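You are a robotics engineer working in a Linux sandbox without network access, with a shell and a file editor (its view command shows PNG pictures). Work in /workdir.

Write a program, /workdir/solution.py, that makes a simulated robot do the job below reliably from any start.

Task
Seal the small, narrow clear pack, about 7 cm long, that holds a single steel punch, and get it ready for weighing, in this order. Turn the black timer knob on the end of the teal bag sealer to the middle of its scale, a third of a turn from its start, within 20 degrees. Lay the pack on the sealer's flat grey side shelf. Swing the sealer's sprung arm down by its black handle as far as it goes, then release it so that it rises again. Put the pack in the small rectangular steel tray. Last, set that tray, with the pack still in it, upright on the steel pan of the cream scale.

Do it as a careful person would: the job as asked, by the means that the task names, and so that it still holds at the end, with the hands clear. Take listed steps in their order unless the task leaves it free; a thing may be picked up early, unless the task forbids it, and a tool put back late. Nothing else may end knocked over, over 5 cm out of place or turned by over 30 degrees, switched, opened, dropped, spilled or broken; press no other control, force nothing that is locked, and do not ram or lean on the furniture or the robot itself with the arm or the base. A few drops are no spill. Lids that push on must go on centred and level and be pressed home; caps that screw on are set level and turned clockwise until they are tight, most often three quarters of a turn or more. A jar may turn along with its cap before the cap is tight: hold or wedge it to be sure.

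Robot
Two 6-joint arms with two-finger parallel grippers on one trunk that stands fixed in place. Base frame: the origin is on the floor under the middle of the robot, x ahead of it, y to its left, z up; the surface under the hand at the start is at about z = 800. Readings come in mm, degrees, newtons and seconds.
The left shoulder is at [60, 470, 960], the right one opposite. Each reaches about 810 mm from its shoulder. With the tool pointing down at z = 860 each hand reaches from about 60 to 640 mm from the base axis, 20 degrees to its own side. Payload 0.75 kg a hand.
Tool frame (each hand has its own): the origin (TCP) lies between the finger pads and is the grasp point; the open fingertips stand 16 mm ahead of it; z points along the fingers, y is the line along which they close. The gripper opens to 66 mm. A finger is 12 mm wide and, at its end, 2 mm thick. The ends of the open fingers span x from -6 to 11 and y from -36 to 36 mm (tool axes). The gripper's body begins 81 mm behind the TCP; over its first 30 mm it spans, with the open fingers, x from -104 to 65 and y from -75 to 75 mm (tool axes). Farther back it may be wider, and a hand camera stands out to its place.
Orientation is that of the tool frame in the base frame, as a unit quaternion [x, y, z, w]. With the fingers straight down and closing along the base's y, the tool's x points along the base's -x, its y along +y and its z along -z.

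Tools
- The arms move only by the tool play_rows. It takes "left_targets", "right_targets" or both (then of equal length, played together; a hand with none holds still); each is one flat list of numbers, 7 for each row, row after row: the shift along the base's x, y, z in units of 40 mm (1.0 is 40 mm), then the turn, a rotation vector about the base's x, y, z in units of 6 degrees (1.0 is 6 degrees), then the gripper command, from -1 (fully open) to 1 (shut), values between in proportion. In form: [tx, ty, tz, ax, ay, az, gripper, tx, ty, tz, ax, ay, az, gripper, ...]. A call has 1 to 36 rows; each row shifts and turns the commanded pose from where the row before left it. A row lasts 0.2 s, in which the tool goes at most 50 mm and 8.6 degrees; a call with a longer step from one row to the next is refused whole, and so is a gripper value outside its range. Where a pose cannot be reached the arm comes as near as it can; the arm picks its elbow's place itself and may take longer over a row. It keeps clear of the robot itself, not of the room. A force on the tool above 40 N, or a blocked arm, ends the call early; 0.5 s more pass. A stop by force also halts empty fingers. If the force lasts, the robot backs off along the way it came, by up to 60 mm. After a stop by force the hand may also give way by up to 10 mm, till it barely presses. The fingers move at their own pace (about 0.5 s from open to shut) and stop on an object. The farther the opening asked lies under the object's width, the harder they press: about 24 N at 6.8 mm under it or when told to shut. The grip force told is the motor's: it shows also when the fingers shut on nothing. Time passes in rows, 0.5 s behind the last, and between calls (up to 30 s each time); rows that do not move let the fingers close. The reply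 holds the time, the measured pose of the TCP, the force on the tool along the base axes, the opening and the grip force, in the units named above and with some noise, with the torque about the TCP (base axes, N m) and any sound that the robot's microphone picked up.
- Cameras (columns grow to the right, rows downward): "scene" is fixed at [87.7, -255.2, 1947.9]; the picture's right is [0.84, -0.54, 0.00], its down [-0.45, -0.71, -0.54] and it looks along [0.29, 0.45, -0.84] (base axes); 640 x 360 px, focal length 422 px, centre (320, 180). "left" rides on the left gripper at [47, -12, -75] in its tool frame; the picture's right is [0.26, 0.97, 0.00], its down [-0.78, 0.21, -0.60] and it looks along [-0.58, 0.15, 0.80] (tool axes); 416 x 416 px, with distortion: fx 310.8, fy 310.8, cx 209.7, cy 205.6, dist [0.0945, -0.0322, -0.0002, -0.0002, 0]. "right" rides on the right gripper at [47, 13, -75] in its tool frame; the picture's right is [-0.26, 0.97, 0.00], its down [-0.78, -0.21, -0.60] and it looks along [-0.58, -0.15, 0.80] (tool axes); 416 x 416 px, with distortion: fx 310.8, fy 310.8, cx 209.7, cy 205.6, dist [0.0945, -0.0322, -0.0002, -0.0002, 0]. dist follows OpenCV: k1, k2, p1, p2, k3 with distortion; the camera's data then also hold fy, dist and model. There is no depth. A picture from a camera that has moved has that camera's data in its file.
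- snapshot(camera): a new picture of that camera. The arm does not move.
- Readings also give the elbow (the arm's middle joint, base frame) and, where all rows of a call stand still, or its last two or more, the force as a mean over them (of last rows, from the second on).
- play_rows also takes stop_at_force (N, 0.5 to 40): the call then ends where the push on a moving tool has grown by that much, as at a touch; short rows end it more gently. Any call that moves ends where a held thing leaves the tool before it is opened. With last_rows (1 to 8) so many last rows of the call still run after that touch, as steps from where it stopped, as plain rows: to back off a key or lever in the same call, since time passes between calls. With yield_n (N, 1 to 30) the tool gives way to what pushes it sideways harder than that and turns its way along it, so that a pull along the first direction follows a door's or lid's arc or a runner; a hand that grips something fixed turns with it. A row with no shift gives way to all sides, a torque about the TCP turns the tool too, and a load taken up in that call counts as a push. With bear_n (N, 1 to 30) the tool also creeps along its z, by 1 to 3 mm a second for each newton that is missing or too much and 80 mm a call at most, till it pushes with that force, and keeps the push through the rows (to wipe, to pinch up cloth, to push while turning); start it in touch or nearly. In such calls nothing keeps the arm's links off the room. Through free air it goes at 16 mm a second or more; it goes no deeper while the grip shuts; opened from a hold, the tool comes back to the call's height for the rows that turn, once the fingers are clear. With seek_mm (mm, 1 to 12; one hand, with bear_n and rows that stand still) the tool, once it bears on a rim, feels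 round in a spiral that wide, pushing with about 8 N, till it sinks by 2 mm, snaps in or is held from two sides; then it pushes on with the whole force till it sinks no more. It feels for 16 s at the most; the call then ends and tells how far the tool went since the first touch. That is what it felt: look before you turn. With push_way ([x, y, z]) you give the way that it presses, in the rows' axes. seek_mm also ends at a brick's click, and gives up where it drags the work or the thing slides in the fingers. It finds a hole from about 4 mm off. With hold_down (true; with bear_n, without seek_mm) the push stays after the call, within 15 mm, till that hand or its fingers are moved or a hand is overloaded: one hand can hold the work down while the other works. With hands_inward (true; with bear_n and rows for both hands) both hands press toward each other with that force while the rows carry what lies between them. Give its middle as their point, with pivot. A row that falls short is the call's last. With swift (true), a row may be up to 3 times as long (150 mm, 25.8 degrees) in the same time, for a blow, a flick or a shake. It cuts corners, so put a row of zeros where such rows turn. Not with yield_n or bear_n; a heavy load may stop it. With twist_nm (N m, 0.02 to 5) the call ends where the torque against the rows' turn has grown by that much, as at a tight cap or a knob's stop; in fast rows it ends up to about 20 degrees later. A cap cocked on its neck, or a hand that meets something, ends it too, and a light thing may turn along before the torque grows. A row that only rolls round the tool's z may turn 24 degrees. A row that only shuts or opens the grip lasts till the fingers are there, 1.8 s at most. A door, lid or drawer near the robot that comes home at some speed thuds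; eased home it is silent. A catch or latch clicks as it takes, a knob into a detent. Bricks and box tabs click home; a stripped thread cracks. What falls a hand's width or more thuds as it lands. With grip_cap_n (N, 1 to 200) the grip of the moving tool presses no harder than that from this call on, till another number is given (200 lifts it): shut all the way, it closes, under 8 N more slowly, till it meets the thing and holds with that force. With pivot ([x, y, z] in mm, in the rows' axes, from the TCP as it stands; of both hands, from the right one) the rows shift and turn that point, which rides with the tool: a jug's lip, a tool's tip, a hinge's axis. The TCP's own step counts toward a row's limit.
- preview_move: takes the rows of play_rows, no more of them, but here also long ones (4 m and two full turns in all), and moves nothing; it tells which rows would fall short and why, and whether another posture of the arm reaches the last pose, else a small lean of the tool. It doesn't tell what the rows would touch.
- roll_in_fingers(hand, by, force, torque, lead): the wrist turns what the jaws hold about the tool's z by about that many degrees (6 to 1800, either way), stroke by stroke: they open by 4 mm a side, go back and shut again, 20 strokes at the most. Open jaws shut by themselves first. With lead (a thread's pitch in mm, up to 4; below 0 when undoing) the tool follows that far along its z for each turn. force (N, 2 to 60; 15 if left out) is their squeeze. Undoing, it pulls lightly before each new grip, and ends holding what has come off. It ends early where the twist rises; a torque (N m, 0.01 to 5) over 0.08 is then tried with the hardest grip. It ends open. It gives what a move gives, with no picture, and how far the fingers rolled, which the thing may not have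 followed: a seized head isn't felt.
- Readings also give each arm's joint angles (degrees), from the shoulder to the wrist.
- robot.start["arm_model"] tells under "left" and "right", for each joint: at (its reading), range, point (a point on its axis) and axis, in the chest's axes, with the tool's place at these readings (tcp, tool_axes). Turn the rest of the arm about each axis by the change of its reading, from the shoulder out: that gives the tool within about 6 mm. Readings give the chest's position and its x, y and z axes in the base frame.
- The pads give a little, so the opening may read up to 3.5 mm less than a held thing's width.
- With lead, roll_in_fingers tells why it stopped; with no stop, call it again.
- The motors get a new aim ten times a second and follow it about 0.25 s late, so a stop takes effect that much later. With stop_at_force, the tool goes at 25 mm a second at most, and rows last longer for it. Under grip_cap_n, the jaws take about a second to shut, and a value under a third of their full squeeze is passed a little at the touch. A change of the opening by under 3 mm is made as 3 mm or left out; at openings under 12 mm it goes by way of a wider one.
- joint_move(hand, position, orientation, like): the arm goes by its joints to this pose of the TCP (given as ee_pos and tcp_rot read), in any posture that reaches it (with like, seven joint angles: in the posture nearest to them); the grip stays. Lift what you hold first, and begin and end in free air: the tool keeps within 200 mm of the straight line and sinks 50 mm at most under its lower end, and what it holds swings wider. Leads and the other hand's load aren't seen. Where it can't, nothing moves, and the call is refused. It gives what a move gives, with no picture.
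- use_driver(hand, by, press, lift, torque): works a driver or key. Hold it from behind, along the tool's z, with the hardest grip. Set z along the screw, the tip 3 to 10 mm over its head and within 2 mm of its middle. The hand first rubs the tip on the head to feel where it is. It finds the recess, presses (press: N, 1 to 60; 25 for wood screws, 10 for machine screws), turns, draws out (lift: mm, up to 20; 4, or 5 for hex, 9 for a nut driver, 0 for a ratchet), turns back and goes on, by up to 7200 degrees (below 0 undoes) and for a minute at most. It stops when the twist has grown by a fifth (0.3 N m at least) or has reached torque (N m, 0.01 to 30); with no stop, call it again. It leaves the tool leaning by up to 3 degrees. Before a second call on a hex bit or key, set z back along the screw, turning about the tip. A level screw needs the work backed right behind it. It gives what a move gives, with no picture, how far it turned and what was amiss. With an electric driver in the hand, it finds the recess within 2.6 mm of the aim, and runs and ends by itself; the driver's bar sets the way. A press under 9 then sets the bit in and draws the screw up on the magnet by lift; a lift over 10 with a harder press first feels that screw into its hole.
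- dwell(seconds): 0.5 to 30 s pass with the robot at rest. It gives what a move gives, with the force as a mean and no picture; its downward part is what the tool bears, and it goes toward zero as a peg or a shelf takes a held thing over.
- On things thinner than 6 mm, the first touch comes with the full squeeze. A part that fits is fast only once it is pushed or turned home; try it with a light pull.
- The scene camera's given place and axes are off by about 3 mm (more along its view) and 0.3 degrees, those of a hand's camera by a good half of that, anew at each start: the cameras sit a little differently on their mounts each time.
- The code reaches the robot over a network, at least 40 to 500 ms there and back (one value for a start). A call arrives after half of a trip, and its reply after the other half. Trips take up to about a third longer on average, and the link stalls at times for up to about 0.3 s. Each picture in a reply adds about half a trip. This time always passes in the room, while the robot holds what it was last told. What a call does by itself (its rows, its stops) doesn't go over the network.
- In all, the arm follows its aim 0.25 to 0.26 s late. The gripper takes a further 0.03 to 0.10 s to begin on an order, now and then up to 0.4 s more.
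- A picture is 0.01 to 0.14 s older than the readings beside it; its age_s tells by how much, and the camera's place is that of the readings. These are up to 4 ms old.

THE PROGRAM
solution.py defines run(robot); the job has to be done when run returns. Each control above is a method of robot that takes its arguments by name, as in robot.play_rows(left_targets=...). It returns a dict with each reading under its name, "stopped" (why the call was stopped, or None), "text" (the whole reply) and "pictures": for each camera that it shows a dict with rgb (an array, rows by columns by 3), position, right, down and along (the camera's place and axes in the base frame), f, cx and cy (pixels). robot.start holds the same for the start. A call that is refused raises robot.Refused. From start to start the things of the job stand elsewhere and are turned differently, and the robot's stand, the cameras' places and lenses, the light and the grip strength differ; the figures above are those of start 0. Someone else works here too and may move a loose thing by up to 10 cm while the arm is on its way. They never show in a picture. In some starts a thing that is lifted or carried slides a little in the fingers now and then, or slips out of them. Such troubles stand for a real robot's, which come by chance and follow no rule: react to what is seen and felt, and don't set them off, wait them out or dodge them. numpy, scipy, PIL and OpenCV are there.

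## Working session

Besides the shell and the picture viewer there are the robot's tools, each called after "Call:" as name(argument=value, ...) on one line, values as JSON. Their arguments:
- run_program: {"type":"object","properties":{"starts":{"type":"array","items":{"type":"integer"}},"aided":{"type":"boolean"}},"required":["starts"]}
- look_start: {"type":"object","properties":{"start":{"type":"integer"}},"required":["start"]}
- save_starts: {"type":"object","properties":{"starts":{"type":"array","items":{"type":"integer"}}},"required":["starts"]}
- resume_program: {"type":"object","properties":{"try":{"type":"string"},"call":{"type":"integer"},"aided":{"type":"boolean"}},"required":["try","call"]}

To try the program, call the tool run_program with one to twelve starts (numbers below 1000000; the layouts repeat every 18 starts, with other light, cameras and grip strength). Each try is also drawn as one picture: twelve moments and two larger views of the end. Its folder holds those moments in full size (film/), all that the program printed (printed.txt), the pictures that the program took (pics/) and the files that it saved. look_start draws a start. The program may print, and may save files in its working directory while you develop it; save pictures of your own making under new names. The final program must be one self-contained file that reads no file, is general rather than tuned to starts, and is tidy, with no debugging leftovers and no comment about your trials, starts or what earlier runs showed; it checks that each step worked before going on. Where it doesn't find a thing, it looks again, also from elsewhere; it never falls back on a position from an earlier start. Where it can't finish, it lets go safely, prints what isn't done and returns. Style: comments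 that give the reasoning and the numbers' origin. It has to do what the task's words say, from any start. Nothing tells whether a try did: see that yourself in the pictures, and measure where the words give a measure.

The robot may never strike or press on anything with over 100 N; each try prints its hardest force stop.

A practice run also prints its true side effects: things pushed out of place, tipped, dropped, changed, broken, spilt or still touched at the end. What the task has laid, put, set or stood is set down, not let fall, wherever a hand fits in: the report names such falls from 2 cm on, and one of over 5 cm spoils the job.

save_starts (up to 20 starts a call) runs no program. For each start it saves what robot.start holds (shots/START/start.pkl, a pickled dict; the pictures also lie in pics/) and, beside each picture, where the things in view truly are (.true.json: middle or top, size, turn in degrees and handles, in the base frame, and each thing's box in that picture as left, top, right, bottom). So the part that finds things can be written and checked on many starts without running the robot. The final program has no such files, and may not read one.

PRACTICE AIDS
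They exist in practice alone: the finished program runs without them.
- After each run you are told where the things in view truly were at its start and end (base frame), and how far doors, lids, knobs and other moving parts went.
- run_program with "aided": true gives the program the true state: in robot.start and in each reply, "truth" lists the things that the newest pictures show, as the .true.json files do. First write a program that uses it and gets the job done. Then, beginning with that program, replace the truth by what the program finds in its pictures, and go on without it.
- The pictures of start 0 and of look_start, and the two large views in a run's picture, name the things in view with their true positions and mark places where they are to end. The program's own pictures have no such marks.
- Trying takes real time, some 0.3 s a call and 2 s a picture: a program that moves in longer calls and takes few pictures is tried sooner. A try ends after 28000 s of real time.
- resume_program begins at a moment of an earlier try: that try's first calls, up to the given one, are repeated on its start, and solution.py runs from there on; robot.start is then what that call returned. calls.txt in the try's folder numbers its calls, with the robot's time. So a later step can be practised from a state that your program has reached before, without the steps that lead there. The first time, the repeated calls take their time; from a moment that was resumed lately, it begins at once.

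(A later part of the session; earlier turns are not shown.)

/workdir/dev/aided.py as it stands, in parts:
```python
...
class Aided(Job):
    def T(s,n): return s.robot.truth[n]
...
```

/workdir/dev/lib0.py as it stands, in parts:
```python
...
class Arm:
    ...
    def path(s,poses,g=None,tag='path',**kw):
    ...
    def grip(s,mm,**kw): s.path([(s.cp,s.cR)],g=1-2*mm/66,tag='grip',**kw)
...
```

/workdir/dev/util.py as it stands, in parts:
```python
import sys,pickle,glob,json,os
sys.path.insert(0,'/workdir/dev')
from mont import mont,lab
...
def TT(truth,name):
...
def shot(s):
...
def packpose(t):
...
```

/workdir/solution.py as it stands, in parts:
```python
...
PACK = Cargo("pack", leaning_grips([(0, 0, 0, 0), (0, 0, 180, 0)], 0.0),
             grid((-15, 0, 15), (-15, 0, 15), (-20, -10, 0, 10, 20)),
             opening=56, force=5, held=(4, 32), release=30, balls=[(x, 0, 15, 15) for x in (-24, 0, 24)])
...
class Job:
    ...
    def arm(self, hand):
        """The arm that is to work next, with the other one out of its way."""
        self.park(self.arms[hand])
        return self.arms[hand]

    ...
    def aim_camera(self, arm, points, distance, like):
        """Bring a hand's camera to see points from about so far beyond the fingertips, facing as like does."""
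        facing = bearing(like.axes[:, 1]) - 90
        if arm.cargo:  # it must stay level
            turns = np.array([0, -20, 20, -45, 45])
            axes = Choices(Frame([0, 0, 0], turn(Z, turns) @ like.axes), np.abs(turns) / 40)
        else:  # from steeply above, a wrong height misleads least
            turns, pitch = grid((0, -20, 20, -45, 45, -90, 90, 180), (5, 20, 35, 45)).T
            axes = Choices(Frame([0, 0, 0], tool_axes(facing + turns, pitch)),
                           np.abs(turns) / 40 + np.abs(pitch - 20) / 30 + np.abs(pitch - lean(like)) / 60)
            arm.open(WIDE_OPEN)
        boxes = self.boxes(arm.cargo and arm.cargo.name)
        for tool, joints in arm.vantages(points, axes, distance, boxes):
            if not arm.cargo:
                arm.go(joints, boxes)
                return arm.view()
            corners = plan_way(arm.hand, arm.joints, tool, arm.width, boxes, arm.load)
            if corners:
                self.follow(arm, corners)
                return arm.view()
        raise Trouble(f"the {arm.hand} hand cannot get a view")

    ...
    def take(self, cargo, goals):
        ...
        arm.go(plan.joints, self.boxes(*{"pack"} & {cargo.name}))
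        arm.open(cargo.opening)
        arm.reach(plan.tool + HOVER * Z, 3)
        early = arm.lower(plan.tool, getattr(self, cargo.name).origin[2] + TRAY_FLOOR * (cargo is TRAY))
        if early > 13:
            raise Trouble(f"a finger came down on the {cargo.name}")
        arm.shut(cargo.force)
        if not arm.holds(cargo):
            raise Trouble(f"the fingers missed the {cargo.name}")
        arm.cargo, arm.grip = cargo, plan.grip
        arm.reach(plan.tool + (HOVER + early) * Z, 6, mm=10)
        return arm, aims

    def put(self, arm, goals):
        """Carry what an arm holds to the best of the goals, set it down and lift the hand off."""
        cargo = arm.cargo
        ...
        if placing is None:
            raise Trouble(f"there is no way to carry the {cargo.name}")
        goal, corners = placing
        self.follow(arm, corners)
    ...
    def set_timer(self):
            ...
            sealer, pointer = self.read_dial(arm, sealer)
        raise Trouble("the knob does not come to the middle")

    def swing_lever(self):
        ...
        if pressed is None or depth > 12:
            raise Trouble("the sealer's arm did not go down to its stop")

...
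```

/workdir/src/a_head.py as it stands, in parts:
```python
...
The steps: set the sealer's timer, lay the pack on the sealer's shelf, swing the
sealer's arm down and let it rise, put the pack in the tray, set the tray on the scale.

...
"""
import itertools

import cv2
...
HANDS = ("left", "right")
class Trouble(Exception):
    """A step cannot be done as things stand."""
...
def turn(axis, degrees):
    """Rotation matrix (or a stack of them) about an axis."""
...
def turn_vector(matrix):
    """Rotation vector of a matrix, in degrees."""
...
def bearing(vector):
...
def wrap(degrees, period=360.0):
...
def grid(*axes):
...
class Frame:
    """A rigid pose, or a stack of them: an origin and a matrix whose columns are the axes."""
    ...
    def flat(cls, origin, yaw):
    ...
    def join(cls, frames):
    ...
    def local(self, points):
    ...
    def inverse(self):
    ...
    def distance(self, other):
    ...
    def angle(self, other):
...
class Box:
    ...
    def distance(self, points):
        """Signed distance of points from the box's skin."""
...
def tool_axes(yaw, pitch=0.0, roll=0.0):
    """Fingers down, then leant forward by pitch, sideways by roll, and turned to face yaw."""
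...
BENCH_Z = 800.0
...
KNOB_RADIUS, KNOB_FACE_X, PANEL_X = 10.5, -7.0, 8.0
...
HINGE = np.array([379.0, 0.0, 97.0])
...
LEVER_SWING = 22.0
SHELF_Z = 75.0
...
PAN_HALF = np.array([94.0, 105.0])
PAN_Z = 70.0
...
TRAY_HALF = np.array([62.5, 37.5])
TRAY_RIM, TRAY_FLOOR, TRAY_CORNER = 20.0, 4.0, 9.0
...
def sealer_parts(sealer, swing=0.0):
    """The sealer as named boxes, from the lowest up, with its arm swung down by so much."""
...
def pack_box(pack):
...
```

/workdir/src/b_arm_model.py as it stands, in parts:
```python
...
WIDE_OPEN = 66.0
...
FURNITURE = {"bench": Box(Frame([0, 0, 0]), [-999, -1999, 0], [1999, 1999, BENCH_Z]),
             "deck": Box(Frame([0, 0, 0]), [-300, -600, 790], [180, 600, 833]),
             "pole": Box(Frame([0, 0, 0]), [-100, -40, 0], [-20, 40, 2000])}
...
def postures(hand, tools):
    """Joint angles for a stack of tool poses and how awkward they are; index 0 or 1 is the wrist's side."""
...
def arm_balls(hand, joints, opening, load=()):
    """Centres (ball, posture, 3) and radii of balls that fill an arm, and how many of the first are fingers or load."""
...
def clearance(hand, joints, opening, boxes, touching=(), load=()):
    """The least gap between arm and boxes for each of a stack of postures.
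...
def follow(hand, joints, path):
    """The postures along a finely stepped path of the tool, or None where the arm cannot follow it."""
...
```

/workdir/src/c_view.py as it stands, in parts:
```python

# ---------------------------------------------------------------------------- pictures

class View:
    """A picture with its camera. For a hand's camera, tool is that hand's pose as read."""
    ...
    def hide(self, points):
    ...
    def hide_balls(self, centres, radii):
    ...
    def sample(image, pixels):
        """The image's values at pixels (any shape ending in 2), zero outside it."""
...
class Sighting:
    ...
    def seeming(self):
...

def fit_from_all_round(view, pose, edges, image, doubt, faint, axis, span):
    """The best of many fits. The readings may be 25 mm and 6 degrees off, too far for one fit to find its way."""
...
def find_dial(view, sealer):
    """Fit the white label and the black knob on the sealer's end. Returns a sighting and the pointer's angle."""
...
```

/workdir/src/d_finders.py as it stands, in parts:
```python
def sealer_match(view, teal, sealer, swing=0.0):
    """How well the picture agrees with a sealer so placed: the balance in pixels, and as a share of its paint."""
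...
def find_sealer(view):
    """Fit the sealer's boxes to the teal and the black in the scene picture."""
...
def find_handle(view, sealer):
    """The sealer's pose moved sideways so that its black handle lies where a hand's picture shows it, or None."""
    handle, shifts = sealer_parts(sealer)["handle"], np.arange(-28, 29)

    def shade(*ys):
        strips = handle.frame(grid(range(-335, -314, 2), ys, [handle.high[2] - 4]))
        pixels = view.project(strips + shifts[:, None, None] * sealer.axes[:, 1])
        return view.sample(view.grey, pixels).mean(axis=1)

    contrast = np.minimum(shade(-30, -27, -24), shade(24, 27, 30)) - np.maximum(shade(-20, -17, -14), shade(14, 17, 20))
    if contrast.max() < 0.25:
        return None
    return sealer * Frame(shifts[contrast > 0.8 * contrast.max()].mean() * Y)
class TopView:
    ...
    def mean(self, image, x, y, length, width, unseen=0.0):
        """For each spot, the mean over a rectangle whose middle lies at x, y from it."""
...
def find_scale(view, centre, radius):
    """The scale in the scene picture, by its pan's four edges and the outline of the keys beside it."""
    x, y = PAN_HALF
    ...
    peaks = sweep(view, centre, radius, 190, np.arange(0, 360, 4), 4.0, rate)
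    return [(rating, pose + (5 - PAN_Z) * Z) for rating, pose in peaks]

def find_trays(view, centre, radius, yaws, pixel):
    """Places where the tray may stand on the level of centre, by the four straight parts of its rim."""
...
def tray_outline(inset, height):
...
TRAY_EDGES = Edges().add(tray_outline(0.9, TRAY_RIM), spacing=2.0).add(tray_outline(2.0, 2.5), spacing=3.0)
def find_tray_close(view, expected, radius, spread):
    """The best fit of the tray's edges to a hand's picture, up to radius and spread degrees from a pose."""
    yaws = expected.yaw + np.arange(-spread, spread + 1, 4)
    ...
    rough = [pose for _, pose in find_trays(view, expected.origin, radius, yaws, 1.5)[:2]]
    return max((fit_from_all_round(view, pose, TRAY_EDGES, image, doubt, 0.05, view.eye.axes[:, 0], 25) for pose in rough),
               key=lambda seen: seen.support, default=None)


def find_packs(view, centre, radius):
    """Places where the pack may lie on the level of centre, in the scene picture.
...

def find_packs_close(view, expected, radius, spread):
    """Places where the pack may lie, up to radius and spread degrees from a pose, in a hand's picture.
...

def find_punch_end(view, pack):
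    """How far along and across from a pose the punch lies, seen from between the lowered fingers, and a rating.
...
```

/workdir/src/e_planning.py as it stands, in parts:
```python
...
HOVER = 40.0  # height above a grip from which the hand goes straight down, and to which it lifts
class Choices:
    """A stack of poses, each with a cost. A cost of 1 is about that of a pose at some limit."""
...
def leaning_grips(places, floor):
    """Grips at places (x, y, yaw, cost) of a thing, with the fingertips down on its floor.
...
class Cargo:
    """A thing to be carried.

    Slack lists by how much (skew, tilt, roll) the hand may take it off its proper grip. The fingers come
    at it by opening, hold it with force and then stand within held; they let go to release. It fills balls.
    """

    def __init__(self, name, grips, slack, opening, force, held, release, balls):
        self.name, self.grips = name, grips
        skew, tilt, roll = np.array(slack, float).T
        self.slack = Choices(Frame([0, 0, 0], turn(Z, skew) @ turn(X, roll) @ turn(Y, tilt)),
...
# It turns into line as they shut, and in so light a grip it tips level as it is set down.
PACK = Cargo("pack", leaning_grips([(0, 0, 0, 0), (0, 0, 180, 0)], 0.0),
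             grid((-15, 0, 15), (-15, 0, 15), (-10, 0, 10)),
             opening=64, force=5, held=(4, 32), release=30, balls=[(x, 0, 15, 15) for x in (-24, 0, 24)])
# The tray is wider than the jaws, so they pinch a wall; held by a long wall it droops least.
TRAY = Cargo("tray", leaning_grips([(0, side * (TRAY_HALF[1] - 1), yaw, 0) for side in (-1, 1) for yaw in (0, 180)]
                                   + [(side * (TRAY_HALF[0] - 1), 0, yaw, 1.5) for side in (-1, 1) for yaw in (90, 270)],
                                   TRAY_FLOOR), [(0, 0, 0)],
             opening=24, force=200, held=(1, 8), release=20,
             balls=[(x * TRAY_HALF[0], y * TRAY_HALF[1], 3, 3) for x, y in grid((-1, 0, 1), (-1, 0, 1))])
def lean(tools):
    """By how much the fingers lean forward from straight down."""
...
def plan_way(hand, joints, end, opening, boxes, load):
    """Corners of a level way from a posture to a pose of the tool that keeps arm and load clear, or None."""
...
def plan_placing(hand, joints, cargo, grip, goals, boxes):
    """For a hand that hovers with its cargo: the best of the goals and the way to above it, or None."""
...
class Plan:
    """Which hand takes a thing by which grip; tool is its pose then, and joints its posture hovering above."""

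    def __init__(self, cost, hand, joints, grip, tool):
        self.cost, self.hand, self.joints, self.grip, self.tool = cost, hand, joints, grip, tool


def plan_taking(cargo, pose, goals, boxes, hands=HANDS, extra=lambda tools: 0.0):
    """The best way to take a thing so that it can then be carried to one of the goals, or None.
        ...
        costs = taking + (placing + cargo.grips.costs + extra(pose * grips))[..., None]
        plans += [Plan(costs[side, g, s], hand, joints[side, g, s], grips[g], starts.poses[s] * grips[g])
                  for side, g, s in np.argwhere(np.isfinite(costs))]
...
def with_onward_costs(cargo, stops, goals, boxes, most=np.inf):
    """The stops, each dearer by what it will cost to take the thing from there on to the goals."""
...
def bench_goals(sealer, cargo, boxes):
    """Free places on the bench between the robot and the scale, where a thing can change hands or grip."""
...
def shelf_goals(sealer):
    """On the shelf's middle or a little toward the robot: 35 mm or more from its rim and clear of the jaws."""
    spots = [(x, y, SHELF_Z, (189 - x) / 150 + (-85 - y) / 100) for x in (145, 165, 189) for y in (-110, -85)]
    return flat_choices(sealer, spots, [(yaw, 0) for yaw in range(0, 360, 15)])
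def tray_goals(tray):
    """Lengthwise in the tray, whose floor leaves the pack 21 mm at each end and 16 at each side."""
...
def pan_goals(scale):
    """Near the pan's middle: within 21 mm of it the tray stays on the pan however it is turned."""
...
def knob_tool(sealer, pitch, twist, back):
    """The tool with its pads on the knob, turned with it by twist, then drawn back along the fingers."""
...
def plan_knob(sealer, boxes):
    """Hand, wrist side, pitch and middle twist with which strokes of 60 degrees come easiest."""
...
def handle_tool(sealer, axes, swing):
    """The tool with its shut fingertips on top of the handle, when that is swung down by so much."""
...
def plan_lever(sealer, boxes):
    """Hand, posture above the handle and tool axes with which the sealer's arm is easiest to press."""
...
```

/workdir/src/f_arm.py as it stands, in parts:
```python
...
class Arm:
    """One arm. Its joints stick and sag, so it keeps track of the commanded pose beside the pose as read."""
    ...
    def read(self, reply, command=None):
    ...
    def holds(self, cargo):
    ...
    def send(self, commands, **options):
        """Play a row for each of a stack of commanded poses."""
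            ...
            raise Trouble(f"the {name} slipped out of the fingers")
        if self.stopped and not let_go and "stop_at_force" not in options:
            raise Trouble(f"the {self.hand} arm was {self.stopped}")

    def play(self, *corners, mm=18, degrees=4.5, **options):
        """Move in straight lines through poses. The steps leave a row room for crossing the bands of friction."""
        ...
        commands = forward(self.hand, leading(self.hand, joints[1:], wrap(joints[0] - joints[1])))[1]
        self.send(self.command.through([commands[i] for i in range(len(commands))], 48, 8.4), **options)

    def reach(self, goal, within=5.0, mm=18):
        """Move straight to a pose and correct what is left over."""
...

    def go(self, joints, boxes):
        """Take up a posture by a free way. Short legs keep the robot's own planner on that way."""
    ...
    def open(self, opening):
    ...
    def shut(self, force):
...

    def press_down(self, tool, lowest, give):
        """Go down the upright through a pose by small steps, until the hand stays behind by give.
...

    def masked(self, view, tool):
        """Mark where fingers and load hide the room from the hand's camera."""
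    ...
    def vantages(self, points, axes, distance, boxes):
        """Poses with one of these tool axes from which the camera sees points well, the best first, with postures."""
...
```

```bash
cd /workdir && python3 - <<'EOF'
def sub(p,a,b):
    s=open(p).read();assert s.count(a)==1,(p,a,s.count(a));open(p,'w').write(s.replace(a,b))
E='src/e_planning.py';F='src/f_arm.py';D='src/d_finders.py'
sub(E,'(-10, 0, 10))','(-20, -10, 0, 10, 20))')
sub(E,'''    Slack lists by how much (skew, tilt, roll) the hand may take it off its proper grip. The fingers come
    at it by opening, hold it with force and then stand within held; they let go to release. It fills balls.
    """

    def __init__(self, name, grips, slack, opening, force, held, release, balls):
        self.name, self.grips = name, grips
''','''    It is gripped at places (see leaning_grips), with the fingertips so high as floor. Slack lists by how much
    (skew, tilt, roll) the hand may take it off its proper grip. The fingers come at it by opening, hold it
    with force and then stand within held; they let go to release. It fills balls (x, y, z, radius).
    """

    def __init__(self, name, places, floor, slack, opening, force, held, release, balls):
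        self.name, self.floor, self.grips = name, floor, leaning_grips(places, floor)
''')
sub(E,'''PACK = Cargo("pack", leaning_grips([(0, 0, 0, 0), (0, 0, 180, 0)], 0.0),
             grid((-15, 0, 15), (-15, 0, 15), (-20, -10, 0, 10, 20)),
''','''PACK = Cargo("pack", [(0, 0, 0, 0), (0, 0, 180, 0)], floor=0.0,
             slack=grid((-15, 0, 15), (-15, 0, 15), (-20, -10, 0, 10, 20)),
''')
sub(E,'''TRAY = Cargo("tray", leaning_grips([(0, side * (TRAY_HALF[1] - 1), yaw, 0) for side in (-1, 1) for yaw in (0, 180)]
                                   + [(side * (TRAY_HALF[0] - 1), 0, yaw, 1.5) for side in (-1, 1) for yaw in (90, 270)],
                                   TRAY_FLOOR), [(0, 0, 0)],
             opening=24, force=200,''','''TRAY = Cargo("tray", [(0, side * (TRAY_HALF[1] - 1), yaw, 0) for side in (-1, 1) for yaw in (0, 180)]
             + [(side * (TRAY_HALF[0] - 1), 0, yaw, 1.5) for side in (-1, 1) for yaw in (90, 270)],
             floor=TRAY_FLOOR, slack=[(0, 0, 0)], opening=24, force=200,''')
sub(E,'''    """Which hand takes a thing by which grip; tool is its pose then, and joints its posture hovering above."""

    def __init__(self, cost, hand, joints, grip, tool):
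        self.cost, self.hand, self.joints, self.grip, self.tool = cost, hand, joints, grip, tool
''','''    """Which hand takes a cargo by which grip, so as to bring it to one of the goals.

    Tool is the hand's pose as it grips, and joints its posture as it hovers above.
    """

    def __init__(self, cargo, goals, cost, hand, joints, grip, tool):
        self.cargo, self.goals, self.cost = cargo, goals, cost
        self.hand, self.joints, self.grip, self.tool = hand, joints, grip, tool
''')
sub(E,"[Plan(costs[side, g, s],","[Plan(cargo, goals, costs[side, g, s],")
sub(E,'''    spots = [(x, y, SHELF_Z, (189 - x) / 150 + (-85 - y) / 100) for x in (145, 165, 189) for y in (-110, -85)]''',
'''    spots = [(x, y, SHELF_Z, (189 - x) / 150 + ((y + 80) / 40) ** 2) for x in (145, 165, 189) for y in (-110, -95, -80)]''')
sub(F,'''        if self.stopped and not let_go and "stop_at_force" not in options:''','''        if self.stopped and not let_go:''')
sub(F,'''    def play(self, *corners, mm=18, degrees=4.5, **options):''','''    def play(self, *corners, mm=18, degrees=4.5):''')
sub(F,''', 48, 8.4), **options)''',''', 48, 8.4))''')
s=open(F).read();a=s.index('    def press_down');b=s.index('    def masked')
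s=s[:a]+'''    def press_down(self, lowest, give):
        """Go on down by steps of 3 mm until the hand stays behind by give.

        Returns by how much it did, or None if it got down to the height lowest. The force reading is mostly
        friction, 4 to 7 N on the way down, but a hand that is under way follows each further step in full
        until it meets something. From then on each mm that it stays behind is about 1.7 N.
        """
        behind = []
        while self.pose.origin[2] > lowest:
            aim = self.pose.origin[2] - 3
            self.send(self.command + -3 * Z)
            behind.append(self.pose.origin[2] - aim)
            if sum(behind[-4:]) > give and behind[-1] > 1.5 and (self.force[2] > 7.5 or sum(behind) > 30):
                return sum(behind[-4:])
        return None

    def lower(self, tool, level):
        """Come down from above a pose until the fingertips, or what they hold, rest on a level.

        Returns by how much they met something before that level, as read.
        """
        tips = tool(grid((-6, 6), (-self.width / 2, self.width / 2), (16,)))
        tool = tool + (level - tips[:, 2].min()) * Z
        for height in (24, 11):  # heights read up to 9 mm wrong
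            self.play(tool + height * Z, mm=6)
        pressed = self.press_down(tool.origin[2] - 20, 3.5)
        if pressed is None:
            raise Trouble(f"the {self.hand} hand met nothing where it came down")
        early = self.pose.origin[2] - tool.origin[2]
        self.send(self.command + (pressed + 3) * Z)  # takes the push off without lifting the hand
        return early

'''+s[b:]
open(F,'w').write(s)
sub(D,'''def find_punch_end(''','''def find_pack_in_tray(tray):
    """The pack's pose in the frame of a sighted tray, or None. From then on the view leaves out the tray's edges."""
    pose, view = tray.seeming(), tray.view
    view.hide_balls(pose(TRAY_EDGES.points), np.full(len(TRAY_EDGES.points), 2.5))
    for rating, pack in find_packs_close(view, pose + TRAY_FLOOR * Z, 35, 35):
        x, y, _ = pose.local(pack.origin)
        if rating > PACK_SEEN and abs(x) < 30 and abs(y) < 28:  # any farther out, the punch would lie on the rim
            return Frame.flat([x, y, TRAY_FLOOR], pack.yaw - pose.yaw)
    return None


def find_punch_end(''')
sub(D,'''def find_packs_close(''','''PACK_SEEN = 0.65  # from close by the pack rates 0.75 or more; edges, shadows and stains stay under 0.65


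def find_packs_close(''')
sub(D,'''    """The best fit of the tray's edges to a hand's picture, up to radius and spread degrees from a pose."""''',
'''    """The tray in a hand's picture, up to radius and spread degrees from a pose, or None."""''')
sub(D,'''    return max((fit_from_all_round(view, pose, TRAY_EDGES, image, doubt, 0.05, view.eye.axes[:, 0], 25) for pose in rough),
               key=lambda seen: seen.support, default=None)
''','''    fits = [fit_from_all_round(view, pose, TRAY_EDGES, image, doubt, 0.05, view.eye.axes[:, 0], 25) for pose in rough]
    return max((seen for seen in fits if seen.support > WELL_FITTED), key=lambda seen: seen.support, default=None)
''')
sub(D,'''range(-335, -314, 2)''','''range(-326, -311, 2)''')
sub(D,'''        return view.sample(view.grey, pixels).mean(axis=1)

    contrast''','''        return view.sample(green, pixels).mean(axis=1)

    contrast''')
sub(D,'''    handle, shifts = sealer_parts(sealer)["handle"], np.arange(-28, 29)
''','''    handle, shifts = sealer_parts(sealer)["handle"], np.arange(-28, 29)
    green = np.log(view.rgb[..., 1] + 25)  # in which the teal body below it is light too
''')
C='src/c_view.py'
sub(C,'''def fit_from_all_round(''','''WELL_FITTED = 0.77  # a right fit has a support of 0.83 or more, a wrong one less than 0.7


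def fit_from_all_round(''')
EOF
cat > src/g_job.py <<'EOF'


# ------------------------------------------------------------------------------ the job

PARKED = np.array([0.0, -19, 91, 0, 108, 0])  # well above the sealer's handle, and beside the work
INWARD = {"left": np.array([-1, 0, 0, 0, 0, 0]), "right": np.array([1, 0, 0, 0, 0, 0])}  # swings an arm to the middle
WORK_MIDDLE, WORK_RADIUS = np.array([450.0, 0.0, BENCH_Z]), 400.0  # all of the bench that the hands reach between them
ATTEMPTS = 5


class Job:
    """What is known of the things on the bench, and the steps that are done with them."""

    def __init__(self, robot):
        self.robot = robot
        self.arms = {hand: Arm(robot, hand) for hand in HANDS}
        self.poses = {}  # by name: where each thing was last seen or set down
        self.filled = False  # whether the last close look at the tray showed the pack in it

    def boxes(self, *without):
        boxes = dict(FURNITURE, **(sealer_parts(self.poses["sealer"]) if "sealer" in self.poses else {}))
        for name, shape in (("scale", scale_box), ("tray", tray_box), ("pack", pack_box)):
            if name in self.poses:
                boxes[name] = shape(self.poses[name])
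        return {name: box for name, box in boxes.items() if name not in without}

    def park(self, *but):
        for arm in self.arms.values():
            if arm not in but and np.abs(arm.joints - PARKED).max() > 6:
                arm.go(PARKED, self.boxes())

    def arm(self, hand):
        """The arm that is to work next, with the other one out of its way."""
        self.park(self.arms[hand])
        return self.arms[hand]

    # ---- looking from afar

    def scene(self):
        view = View(self.robot.snapshot(camera="scene")["pictures"]["scene"])
        for arm in self.arms.values():
            centres, radii, _ = arm_balls(arm.hand, arm.joints[None], arm.width, arm.load)
            view.hide_balls(centres[:, 0], radii + 10)
        view.hide(FURNITURE["deck"].corners(10))
        return view

    def views(self):
        """Pictures of the bench: the scene camera's, the same with the arms swung out, then the hands' from above."""
        if any(arm.cargo for arm in self.arms.values()):
            yield self.scene()
            return
        self.park()
        yield self.scene()
        for hand, arm in self.arms.items():
            arm.go(PARKED - 40 * INWARD[hand], self.boxes())
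        yield self.scene()
        for swing, hand in itertools.product((45, 10), HANDS):
            arm = self.arm(hand)
            arm.open(WIDE_OPEN)
            arm.go(PARKED + swing * INWARD[hand], self.boxes())
            yield arm.view()

    def is_borne(self, pose):
        """Whether a thing seen on the bench's level is clear of sealer and scale, and one seen higher lies on them."""
        boxes, spot = self.boxes(), [*pose.origin[:2], BENCH_Z + PAN_Z]
        over = min(boxes[name].distance(spot) for name in ("body", "shelf", "scale")) < 8
        return over == (pose.origin[2] > BENCH_Z + PAN_Z / 2)

    def spot(self, cargo, view):
        """Poses that a picture from afar suggests for a loose thing, the likeliest first."""
        sealer, view = self.poses["sealer"], copy.deepcopy(view)
        boxes = self.boxes(*FURNITURE, "pack", cargo.name)

        def find(centre, radius):  # the least ratings are 0.8 of the poorest that the thing itself gets
            if cargo is PACK:
                return [(rating / 0.55, pose) for rating, pose in find_packs(view, centre, radius)]
            return [(rating / 0.4, pose) for rating, pose in find_trays(view, centre, radius, np.arange(0, 180, 4), 2.5)]

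        def likelihood(rating, pose):
            # The sealer stands in the bench's front left corner, so what shows beyond that is most likely the floor.
            x, y, _ = sealer.local(pose.origin)
            near = cargo.name in self.poses and pose.distance(self.poses[cargo.name]) < 120
            return rating * (0.5 if x < -65 or y > 90 else 1) * (1.3 if near else 1)

        if "tray" in boxes:
            view.hide(boxes["tray"].corners(5))
        found = find(sealer([189, -91, SHELF_Z]), 90) + find(self.poses["scale"](PAN_Z * Z), 100)
        for box in boxes.values():
            view.hide(box.corners(5))
        found += find(WORK_MIDDLE, WORK_RADIUS)
        return [pose for rating, pose in sorted(found, key=lambda pair: -likelihood(*pair))
                if rating > 1 and self.is_borne(pose)]

    def survey(self):
        """Map the bench. The close looks will confirm the loose things, or search further for them."""
        missing = ["sealer", "scale", "tray"]
        for view in self.views():
            sealer = find_sealer(view) if "sealer" in missing else self.poses["sealer"]
            if sealer is not None:
                self.poses["sealer"] = sealer
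                missing = [name for name in missing if name != "sealer"]
            if missing[:1] == ["scale"]:
                beside = copy.deepcopy(view)
                for box in sealer_parts(sealer).values():
                    beside.hide(box.corners(4))
                scale = find_scale(beside, WORK_MIDDLE + 150 * X, 330)
                if scale is not None:
                    self.poses["scale"] = scale
                    missing.remove("scale")
            if missing == ["tray"]:
                trays = self.spot(TRAY, view)
                if trays:
                    self.poses["tray"] = trays[0]
                    packs = [] if self.filled else self.spot(PACK, view)
                    if packs:
                        self.poses["pack"] = packs[0]
                    return
        raise Trouble(f"the {missing[0]} is not to be seen")

    def guesses(self, cargo):
        """Poses at which to look for a loose thing from close by: the last known one, then those of new pictures."""
        tried = []

        def untried(poses):
            fresh = [pose for pose in poses if all(pose.distance(other) > 25 for other in tried)][:2]
            tried.extend(fresh)
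            return fresh

        if cargo.name in self.poses:
            yield from untried([self.poses[cargo.name]])
        for view in self.views():
            yield from untried(self.spot(cargo, view))
            if cargo is PACK:  # from afar it cannot be told from the tray's glints
                yield from untried([self.poses["tray"] + TRAY_FLOOR * Z])

    # ---- looking from close by

    def aim_camera(self, arm, points, distance, like):
        """A picture of points from about so far beyond the fingertips, with the hand facing as like does."""
        facing = bearing(like.axes[:, 1]) - 90
        if arm.cargo:  # it must stay level
            turns = np.array([0, -20, 20, -45, 45])
            axes = Choices(Frame([0, 0, 0], turn(Z, turns) @ like.axes), np.abs(turns) / 40)
        else:  # from steeply above, a wrong height misleads least
            turns, pitch = grid((0, -20, 20, -45, 45, -90, 90, 180), (5, 20, 35, 45)).T
            axes = Choices(Frame([0, 0, 0], tool_axes(facing + turns, pitch)),
                           np.abs(turns) / 40 + np.abs(pitch - 20) / 30 + np.abs(pitch - lean(like)) / 60)
            arm.open(WIDE_OPEN)
        boxes = self.boxes(arm.cargo and arm.cargo.name)
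        for tool, joints in arm.vantages(points, axes, distance, boxes):
            if not arm.cargo:
                arm.go(joints, boxes)
                return arm.view()
            corners = plan_way(arm.hand, arm.joints, tool, arm.width, boxes, arm.load)
            if corners:
                arm.follow(corners)
                return arm.view()
        raise Trouble(f"the {arm.hand} hand cannot get a view")

    def note_tray(self, view):
        """Whether a close picture shows the tray about where it should be. If so, note its pose and what is in it."""
        expected = self.poses["tray"]
        seen = find_tray_close(view, expected, 50, 24)
        if seen is None:
            return False
        self.poses["tray"] = Frame.flat([*seen.pose.origin[:2], expected.origin[2]], seen.pose.yaw)
        inside = find_pack_in_tray(seen)
        self.filled = inside is not None
        if self.filled:
            self.poses["pack"] = self.poses["tray"] * inside
        return True

    def watch_tray(self, arm, like):
        return self.note_tray(self.aim_camera(arm, self.poses["tray"](grid((-70, 0, 70), (-45, 45), (20,))), 80, like))

    def watch_pack(self, arm, like):
        """Whether a close look shows the pack about where it should be. If so, note its pose."""
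        expected = self.poses["pack"]
        view = self.aim_camera(arm, expected(grid((-45, 0, 45), (-25, 25), (8,))), 60, like)
        self.filled = False
        if expected.distance(self.poses["tray"]) < 120 and self.note_tray(view) and self.filled:
            return True
        for rating, pose in find_packs_close(view, expected, 50, 40):
            if rating > PACK_SEEN and self.is_borne(pose):
                self.poses["pack"] = pose
                return True
        return False

    # ---- carrying

    def plan(self, cargo, goals, hands=HANDS, like=None):
        def extra(tools):
            costs = np.zeros(len(tools))
            if like is not None:  # a grip like the one that the hand has looked from
                costs += np.linalg.norm(turn_vector(tools.axes @ like.axes.T), axis=1) / 90
            if cargo is TRAY and self.filled:  # the wall that leaves the inner finger most room
                costs += 2 * np.clip(1 - pack_box(self.poses["pack"]).distance(tools([0, 0, 14])) / 20, 0, 2) ** 2
            return costs

        return plan_taking(cargo, self.poses[cargo.name], goals, self.boxes("pack", cargo.name), hands, extra)

    def plan_with_stop(self, cargo, goals):
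        """A plan for the goals or, where no one grip will do for that, for a stop on the way."""
        boxes = self.boxes("pack", cargo.name)
        return self.plan(cargo, goals) or self.plan(
            cargo, with_onward_costs(cargo, bench_goals(self.poses["sealer"], cargo, boxes), goals, boxes))

    def seek(self, cargo, goals):
        """Find a loose thing, see it from close by with the hand that is to take it, and return that hand's plan."""
        watch = self.watch_pack if cargo is PACK else self.watch_tray
        for self.poses[cargo.name] in self.guesses(cargo):
            for _ in range(3):
                believed, first = self.poses[cargo.name], self.plan_with_stop(cargo, goals)
                if first is None or not watch(self.arm(first.hand), first.tool):
                    break
                # A look holds for a grip close to it only, since the hand's error changes with its posture.
                plan = self.plan(cargo, first.goals, [first.hand], first.tool)
                if plan and plan.tool.angle(first.tool) < 50 and self.poses[cargo.name].distance(believed) < 35:
                    return plan
        raise Trouble(f"the {cargo.name} is not to be found where a hand can take it")

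    def punch_offset(self, arm):
        """How the lowered fingers must shift to grip the punch by its middle; zero if they need not or cannot tell."""
        view, yaw = arm.view(), bearing(arm.pose.axes[:, 1]) - 90
        level = arm.pose(grid((-6, 6), (-arm.width / 2, arm.width / 2), (16,)))[:, 2].min()
        between = Frame.flat([*arm.pose(8 * Z)[:2], level], yaw + wrap(self.poses["pack"].yaw - yaw, 180))
        (along, across), rating = find_punch_end(view, between)
        # Gripped off its middle the punch swings down and out; sideways the shutting fingers centre it themselves.
        if rating > 0.33 and (abs(along) > 7 or abs(across) > 14):
            return between.axes @ [along, across, 0]
        return np.zeros(3)

    def take(self, plan):
        """Grip a thing as planned and lift it. Returns the arm."""
        arm, cargo, tool = self.arms[plan.hand], plan.cargo, plan.tool
        level = self.poses[cargo.name].origin[2] + cargo.floor
        arm.go(plan.joints, self.boxes(*{"pack"} & {cargo.name}))
        arm.open(42 if cargo is PACK and self.filled else cargo.opening)  # no more fits between the tray's walls
        arm.reach(tool + HOVER * Z, 3)
        early = arm.lower(tool, level)
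        for _ in range(2 * (cargo is PACK)):
            offset = self.punch_offset(arm)
            if not offset.any():
                break
            tool = Frame([*(arm.pose.origin + offset)[:2], tool.origin[2]], tool.axes)
            self.poses["pack"] += offset
            arm.play(arm.pose + 22 * Z, mm=8)
            arm.reach(tool + (28 + early) * Z, 3)
            early = arm.lower(tool, level)
        if early > 13:
            raise Trouble(f"a finger came down on something beside the {cargo.name}")
        if abs(tool.axes[2, 1]) > 0.25:  # jaws that lie aslant only get right down once they are nearly shut
            arm.shut(cargo.force)
            arm.open(cargo.release)
            arm.lower(tool, level)
        arm.shut(cargo.force)
        if not arm.holds(cargo):
            raise Trouble(f"the fingers missed the {cargo.name}")
        arm.cargo, arm.grip = cargo, plan.grip
        self.filled &= cargo is TRAY
        arm.reach(tool + (HOVER + early) * Z, 6, mm=10)
        return arm

    def put(self, arm, goals):
        """Carry what an arm holds to the best of the goals, set it down and lift the hand off."""
        cargo = arm.cargo
        placing = plan_placing(arm.hand, arm.joints, cargo, arm.grip, goals, self.boxes("pack", cargo.name))
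        if placing is None:
            raise Trouble(f"there is no way to carry the {cargo.name}")
        goal, corners = placing
        arm.follow(corners)
        arm.reach(corners[-1], 3)
        arm.lower(goal * arm.grip, goal.origin[2] + cargo.floor)
        if self.filled:
            self.poses["pack"] = goal * self.poses["tray"].inverse() * self.poses["pack"]
        self.poses[cargo.name] = goal
        arm.open(cargo.release)
        arm.reach(arm.pose + (HOVER + 10) * Z, 8, mm=10)

    def pick_up(self, plan, goals):
        """Lift a thing with a grip that serves for the goals, by way of a stop if the plan has one."""
        for _ in range(3):
            if plan.goals is goals:
                return self.take(plan)
            self.put(self.take(plan), plan.goals)
            plan = self.seek(plan.cargo, goals)
        raise Trouble(f"no grip brings the {plan.cargo.name} to its place")

    # ---- the steps

    @staticmethod
    def read_dial(arm, sealer):
        """The sealer's pose as this hand reads it, and the pointer's angle from straight up."""
        for _ in range(3):
            seen, pointer = find_dial(arm.view(), sealer)
            if seen.support > WELL_FITTED and pointer is not None:
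                return seen.pose, pointer
            arm.reach(arm.pose * Frame(-20 * Z), 5)
        raise Trouble("the timer's dial is not to be seen")

    def set_timer(self):
        hand, side, pitch, middle = plan_knob(self.poses["sealer"], self.boxes())
        arm = self.arm(hand)

        def tool(sealer, twist, back):
            return knob_tool(sealer, pitch, middle + twist, back)

        arm.open(WIDE_OPEN)
        arm.go(postures(hand, Frame.join([tool(self.poses["sealer"], 0, 70)]))[0][side, 0], self.boxes())
        sealer, pointer = self.read_dial(arm, self.poses["sealer"])
        for _ in range(7):
            if abs(pointer) < 7:  # the middle of the scale is straight up; the pointer is read to about 5 degrees
                arm.reach(tool(sealer, 0, 70), 10)
                self.survey()
                return
            # The hand's error changes by up to 16 mm over a stroke, so it looks at the knob from both ends of it.
            stroke, ends = np.clip(-pointer, -62, 62), []
            for twist in (stroke / 2, -stroke / 2):
                arm.reach(tool(sealer, twist, 32), 3)
                sealer, _ = self.read_dial(arm, sealer)
                ends.append(sealer.origin)
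            arm.open(44)
            for back, within in ((14, 2.5), (0, 1.5)):
                arm.reach(tool(sealer, -stroke / 2, back), within, mm=8)
            arm.shut(20)
            if abs(arm.width - 2 * KNOB_RADIUS) < 6:
                # The fingers have centred the hand on the knob; the turn goes on from there.
                held = sealer + (arm.pose.origin - tool(sealer, -stroke / 2, 0).origin)
                arm.play(*[tool(held + share * (ends[0] - ends[1]), (share - 0.5) * stroke, 0)
                           for share in np.linspace(0.1, 1, 10)], degrees=4)
            arm.open(44)
            arm.reach(arm.pose * Frame(-32 * Z), 8, mm=10)
            arm.open(WIDE_OPEN)
            sealer, pointer = self.read_dial(arm, sealer)
        raise Trouble("the knob does not come to the middle")

    def is_shelved(self):
        """Whether the pack, as last seen, has its middle on the shelf and 10 mm or more from the shelf's rim."""
        x, y, z = self.poses["sealer"].local(self.poses["pack"].origin)
        return 109 < x < 269 and -140 < y < -28 and z > SHELF_Z / 2

    def lay_on_shelf(self):
        goals = with_onward_costs(PACK, shelf_goals(self.poses["sealer"]), tray_goals(self.poses["tray"]), self.boxes("pack"), 6)
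        arm = self.pick_up(self.seek(PACK, goals), goals)
        self.put(arm, goals)
        if not (self.watch_pack(arm, arm.pose) and self.is_shelved()):
            raise Trouble("the pack does not lie on the shelf")

    def swing_lever(self):
        hand, joints, axes = plan_lever(self.poses["sealer"], self.boxes())
        arm = self.arm(hand)
        arm.open(WIDE_OPEN)
        arm.go(joints, self.boxes())
        sealer = find_handle(arm.view(), self.poses["sealer"])
        arm.shut(10)

        def arc(start, end):
            return [handle_tool(sealer, axes, swing) for swing in np.linspace(start, end, 6)[1:]]

        arm.reach(handle_tool(sealer, axes, -5), 2)
        arm.play(*arc(-5, 8), *arc(8, 19), mm=8)
        bottom = handle_tool(sealer, axes, LEVER_SWING).origin[2]
        pressed = arm.press_down(bottom - 20, 7)  # a clear 7 mm of staying behind tells the stop from the spring
        depth = arm.pose.origin[2] - bottom
        arm.play(*arc(LEVER_SWING, 0), mm=10)  # going up with it keeps it from springing
        arm.reach(handle_tool(sealer, axes, -9), 8)
        if pressed is None or depth > 12:
            raise Trouble("the sealer's arm did not go down to its stop")

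    def seal(self):
        if not self.is_shelved():
            self.lay_on_shelf()
        self.swing_lever()
        view = next(self.views())
        teal = view.teal()
        risen, *lowered = (sealer_match(view, teal, self.poses["sealer"], swing)[0] for swing in (0, 11, LEVER_SWING))
        if risen < max(lowered):
            raise Trouble("the sealer's arm has not risen")
        self.seek(PACK, tray_goals(self.poses["tray"]))
        if not self.is_shelved():
            raise Trouble("the pack has not stayed on the shelf")

    def fill_tray(self):
        goals = tray_goals(self.poses["tray"])
        plan = self.seek(PACK, goals)
        if not self.filled:
            arm = self.pick_up(plan, goals)
            for self.poses["tray"] in self.guesses(TRAY):
                placing = plan_placing(arm.hand, arm.joints, PACK, arm.grip, tray_goals(self.poses["tray"]), self.boxes("pack"))
                if placing and self.watch_tray(arm, placing[0] * arm.grip):
                    break
            else:
                raise Trouble("the tray is not to be found with the pack in hand")
            self.put(arm, tray_goals(self.poses["tray"]))
        self.seek(TRAY, pan_goals(self.poses["scale"]))
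        if not self.filled:
            raise Trouble("the pack does not lie in the tray")

    def weigh(self):
        if not self.filled:
            self.fill_tray()
        goals = pan_goals(self.poses["scale"])
        plan = self.seek(TRAY, goals)
        if not self.filled:
            raise Trouble("the pack is no longer in the tray")
        arm = self.pick_up(plan, goals)
        self.put(arm, goals)
        if not (self.watch_tray(arm, arm.pose) and self.filled):
            raise Trouble("the tray is not seen on the pan with the pack in it")
        self.survey()  # one picture shows tray and pan together, free of the hand's error
        outline = self.poses["scale"].local(self.poses["tray"](tray_outline(0, 0)))
        if (np.abs(outline[:, :2]) > PAN_HALF + 5).any():
            raise Trouble("the tray does not stand wholly on the pan")

    # ---- when a step goes wrong

    def put_back(self, arm):
        """Set what an arm holds down where it was taken from."""
        if arm.cargo:
            self.put(arm, Choices(Frame.join([self.poses[arm.cargo.name]]), [0]))

    @staticmethod
    def set_down(arm):
        """Set what an arm holds down on whatever is below it."""
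        if arm.cargo:
            arm.press_down(BENCH_Z - 10, 3.5)

    def back_off(self, arm):
        if arm.opening < arm.width - 1:  # the fingers are stopped on something
            arm.open(min(arm.width + 18, WIDE_OPEN))
        if clearance(arm.hand, arm.joints[None], arm.width, self.boxes())[0] < 25:
            arm.reach(arm.pose * Frame(-25 * Z) + 30 * Z, 10, mm=10)

    def works(self, action, *arguments):
        """Do something; if it goes wrong, print why."""
        try:
            action(*arguments)
        except (Trouble, self.robot.Refused) as trouble:
            print(f"{action.__name__}: {trouble}")
            return False
        return True

    def do(self, step):
        """Try a step until it works. After each failure let go safely and map the bench anew."""
        for _ in range(ATTEMPTS):
            if self.works(step):
                return True
            for arm, action in itertools.product(self.arms.values(), (self.put_back, self.set_down, self.back_off)):
                self.works(action, arm)
            self.works(self.survey)
        return False


def run(robot):
    job = Job(robot)
    steps = {"find the things": job.survey,
             "set the timer": job.set_timer,
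             "lay the pack on the shelf": job.lay_on_shelf,
             "swing the sealer's arm down and up": job.seal,
             "put the pack in the tray": job.fill_tray,
             "set the tray on the scale": job.weigh}
    left = list(itertools.dropwhile(lambda words: job.do(steps[words]), steps))
    job.works(job.park)
    print("Not done: " + "; ".join(left) if left else "All done.")
EOF
python3 - <<'EOF'
def sub(p,a,b):
    s=open(p).read();assert s.count(a)==1,(p,a,s.count(a));open(p,'w').write(s.replace(a,b))
import os;os.chdir('/workdir')
sub('src/a_head.py','import itertools\n','import copy\nimport itertools\n')
sub('src/f_arm.py','''    def go(self, joints, boxes):''','''    def follow(self, corners):
        for corner in corners:
            self.reach(corner, 8)

    def go(self, joints, boxes):''')
sub('src/d_finders.py','''    """The sealer's pose moved sideways so that its black handle lies where a hand's picture shows it, or None."""''',
'''    """The sealer's pose, moved sideways to where a hand's picture shows its black handle, if that is clear."""''')
sub('src/d_finders.py','''    if contrast.max() < 0.25:
        return None''','''    if contrast.max() < 0.25:
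        return sealer''')
sub('src/d_finders.py','''by its pan's four edges and the outline of the keys beside it."""''','''by its pan's four edges and the outline of the keys beside it, or None."""''')
sub('src/d_finders.py','''    return [(rating, pose + (5 - PAN_Z) * Z) for rating, pose in peaks]''','''    return next((pose + (5 - PAN_Z) * Z for rating, pose in peaks if rating > 0.27), None)  # it rates 0.33 or more''')
EOF
cat > dev/tsurvey.py <<'EOF'
import sys,time;sys.path.insert(0,'/workdir/dev')
from util import *
class R:
    Refused=KeyError
    def __init__(s,d): s.start=d
    def snapshot(s,camera): return s.start
for s in map(int,sys.argv[1:]):
    d,t=shot(s);j=Job(R(d));j.views=lambda:iter([j.scene()]);t0=time.time()
    k=np.array(TT(t,'sealer arm')['pivot'])-HINGE;T=TT(t,'small parts tray');P=packpose(TT(t,'wrapped punch'))
    ok=j.works(j.survey);t1=time.time();p=j.poses
    if not ok: print(s,'FAIL');continue
    pk=j.spot(PACK,j.scene()) ;del p['pack'];pk=j.spot(PACK,j.scene())
    print(s,(p['sealer'].origin-k)[:2],'scale',(p['scale'].origin-k-[283,-299,0])[:2],round(p['scale'].yaw),'tray',(p['tray'].origin-T['centre'])+10*Z,round(wrap(p['tray'].yaw-T['yaw'],180)),len(j.spot(TRAY,j.scene())),'pack',(pk[0].origin-P.origin)+8*Z,round(wrap(pk[0].yaw-P.yaw,180)),[(q.origin-k).round() for q in pk[1:3]],'%.1fs'%(t1-t0),flush=True)
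EOF
python3 dev/tsurvey.py $(seq 0 17) > /tmp/a.txt 2>&1 & python3 dev/tsurvey.py $(seq 18 35) > /tmp/b.txt 2>&1; wait; cat /tmp/a.txt /tmp/b.txt
```

```text
0 [8.6 4.1] scale [10. -1.] 0 tray [ 5.9 -0.6  0. ] -1 1 pack [18.3 -1.8  0. ] 0 [array([ 457., -485.,    0.]), array([ -59., -467.,    0.])] 3.4s
1 [0.4 1.6] scale [2. 3.] 0 tray [1.6 0.9 0. ] 0 1 pack [ 5.8 -5.8  0. ] -10 [array([ -63., -299.,    0.]), array([ -63., -205.,    0.])] 3.1s
2 [-14.1   0.1] scale [-10.  -1.] 0 tray [-13.5   1.7   0. ] -5 1 pack [-22.7   1.8   0. ] -16 [array([141., -12.,  75.]), array([272., 145.,   0.])] 3.2s
3 [3.  4.2] scale [2. 7.] 0 tray [1.1 3.5 0. ] -1 2 pack [-4.8  9.3  0. ] -13 [array([ 48., 168.,   0.]), array([ -62., -478.,    0.])] 3.1s
4 [1.8 3.4] scale [ 4. -1.] 0 tray [-2.8 -0.7  0. ] -2 1 pack [-4.4 -0.5  0. ] -12 [array([  89., -196.,    0.]), array([162., -11.,  75.])] 3.2s
5 [-1.7  4.2] scale [0. 7.] 0 tray [2.2 2.6 0. ] 1 1 pack [-2.4  7.9  0. ] -8 [array([206., 117.,   0.])] 3.1s
6 [1.3 6.6] scale [ 2. -1.] 0 tray [-1.8  3.2  0. ] -1 1 pack [-5. -3.  0.] -8 [array([ 231., -165.,   75.]), array([104., 149.,   0.])] 3.2s
7 [-7.4  1.9] scale [-2. -1.] 0 tray [-3.3 -1.9  0. ] 1 3 pack [-1.4  7.8  0. ] -8 [array([-66.,  84.,   0.])] 3.2s
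8 [-4.5 -0.9] scale [-1.4 -3.2] 4 tray [-6.7  1.1  0. ] 0 1 pack [-4.  2.  0.] -9 [array([465., -16.,   0.]), array([ 371., -275.,   70.])] 3.4s
9 [-3.7 -2.7] scale [-2. -5.] 0 tray [-4.9 -3.2  0. ] 1 2 pack [-5.7 -9.2  0. ] -8 [array([ -67., -431.,    0.]), array([ -67., -646.,    0.])] 3.5s
10 [ 2.4 -1.7] scale [ 6. -5.] 0 tray [ 3.7 -1.5  0. ] 0 1 pack [-2.5 -8.3  0. ] -17 [] 2.9s
11 [5.  3.9] scale [7.6 6.8] 4 tray [3.8 5.9 0. ] 1 4 pack [ 2.5 -2.4  0. ] -7 [array([ -59., -187.,    0.]), array([ -60., -280.,    0.])] 3.5s
12 [-6.2 -6. ] scale [-2. -5.] 0 tray [-4.8 -3.9  0. ] -2 1 pack [-10.7   2.    0. ] -14 [] 3.1s
13 [-7.4 -1.6] scale [-7.1 -4. ] -4 tray [-8.5 -5.   0. ] 1 1 pack [-6.8  6.3  0. ] -12 [array([ 448., -541.,    0.]), array([194., -14.,  75.])] 3.7s
14 [ 5.7 -5.6] scale [ 8. -3.] 0 tray [ 1.6 -4.2  0. ] 2 1 pack [-1.2  0.5  0. ] -10 [array([491., -11.,   0.])] 3.4s
15 [-0.9  8.5] scale [ 5.5 12.3] -4 tray [0.7 6.3 0. ] 1 2 pack [-7.4 14.   0. ] -10 [array([ -89., -520.,    0.]), array([ 251., -526.,    0.])] 3.6s
16 [-0.4 -0.4] scale [ 0. -7.] 0 tray [-2.  -3.9  0. ] 2 1 pack [-11.5  -7.3   0. ] -12 [array([ -66., -478.,    0.]), array([ -65., -594.,    0.])] 3.5s
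17 [-0.9 -2.3] scale [ 0. -3.] 0 tray [ 0.2 -7.7  0. ] 1 2 pack [  5.  -11.8   0. ] -16 [array([ 186., -289.,   70.]), array([ -88., -409.,    0.])] 3.1s
18 [-4.9  5.8] scale [-2.  3.] 0 tray [-4.2  5.3  0. ] 3 1 pack [3.8 7.2 0. ] -7 [] 3.3s
19 [-1.4  2.6] scale [-2. -1.] 0 tray [-1.9  1.1  0. ] 0 1 pack [ 4.1 -3.6  0. ] -10 [array([ 220., -168.,   75.]), array([ -64., -297.,    0.])] 3.2s
20 [2.1 0.3] scale [ 2. -5.] 0 tray [ 0.9 -1.2  0. ] -1 1 pack [-0.1 -1.9  0. ] -8 [array([ 378., -312.,   70.]), array([ -58., -486.,    0.])] 3.1s
21 [-3.7  9.2] scale [-2.  7.] 0 tray [-4.2  8.1  0. ] -1 1 pack [-11.4  15.9   0. ] -6 [array([ -64., -397.,    0.]), array([ 72., 111.,   0.])] 3.2s
22 [-0.6  1. ] scale [ 0. -5.] 0 tray [-1.1 -2.1  0. ] 2 1 pack [-7.1 -6.1  0. ] -12 [array([474.,  -4.,   0.]), array([258., 161.,   0.])] 3.3s
23 [4.  1.1] scale [ 4. -5.] 0 tray [1.6 0.2 0. ] 1 1 pack [-1.8  8.7  0. ] -15 [array([ -63., -378.,    0.]), array([ -62., -304.,    0.])] 3.1s
24 [-0.1  7.3] scale [2. 3.] 0 tray [1.8 6.7 0. ] -1 2 pack [-3.  1.  0.] -8 [array([ 187., -281.,   70.]), array([-130., -429.,    0.])] 3.5s
25 [ 5.7 -4.1] scale [ 6. -9.] 0 tray [ 4.2 -3.   0. ] -3 2 pack [11.  3.  0.] -16 [array([ 207., -174.,   75.]), array([283., 143.,   0.])] 3.2s
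26 [-6.1 -2.4] scale [-4. -7.] 0 tray [-5.9 -4.5  0. ] 0 1 pack [-0.7  8.5  0. ] -16 [array([476.,  -5.,   0.]), array([298., 125.,   0.])] 3.5s
27 [-6.4 -3.5] scale [-2. -9.] 0 tray [-4.9 -3.2  0. ] 1 2 pack [-3.7 -9.7  0. ] -8 [] 3.1s
28 [-1.5  7.7] scale [ 2. -1.] 0 tray [-0.7  4.6  0. ] 0 2 pack [-10.4  -0.1   0. ] -10 [array([ -61., -723.,    0.]), array([ -61., -750.,    0.])] 3.1s
29 [ 2.2 -1.4] scale [-2.  3.] 0 tray [-2.8  1.6  0. ] 0 1 pack [-1.  -7.6  0. ] -7 [array([ 374., -289.,   70.]), array([ 90., 210.,   0.])] 3.4s
30 [2.2 1.5] scale [ 2. -1.] 0 tray [0.7 0.  0. ] 2 1 pack [-2.  12.3  0. ] 2 [array([ 230., -169.,   75.])] 3.4s
31 [-3.  -8.2] scale [  2. -13.] 0 tray [ -3.8 -10.9   0. ] 1 3 pack [-3.9 -4.   0. ] -12 [array([ -62., -737.,    0.]), array([-118., -387.,    0.])] 3.7s
32 [5.1 6.8] scale [4. 1.] 0 tray [-1.5  3.8  0. ] -2 1 pack [-4.   7.3  0. ] -17 [array([ 26., 125.,   0.])] 3.8s
33 [-4.  -4.1] scale [-4. -7.] 0 tray [-2.8 -0.8  0. ] 1 1 pack [-9.2  0.1  0. ] -10 [array([ 224., -174.,   75.]), array([238., 134.,   0.])] 3.5s
34 [4.5 1.6] scale [ 4.3 -3.7] -4 tray [ 1. -2.  0.] 2 1 pack [-4.4 -5.9  0. ] -12 [array([ 235., -169.,   75.]), array([240., 111.,   0.])] 3.4s
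35 [ 5.5 -1.6] scale [7.6 0.3] -4 tray [ 3.  -2.9  0. ] 1 1 pack [15.8 -8.1  0. ] -8 [array([ 110., -223.,    0.]), array([ -85., -615.,    0.])] 3.3s
```

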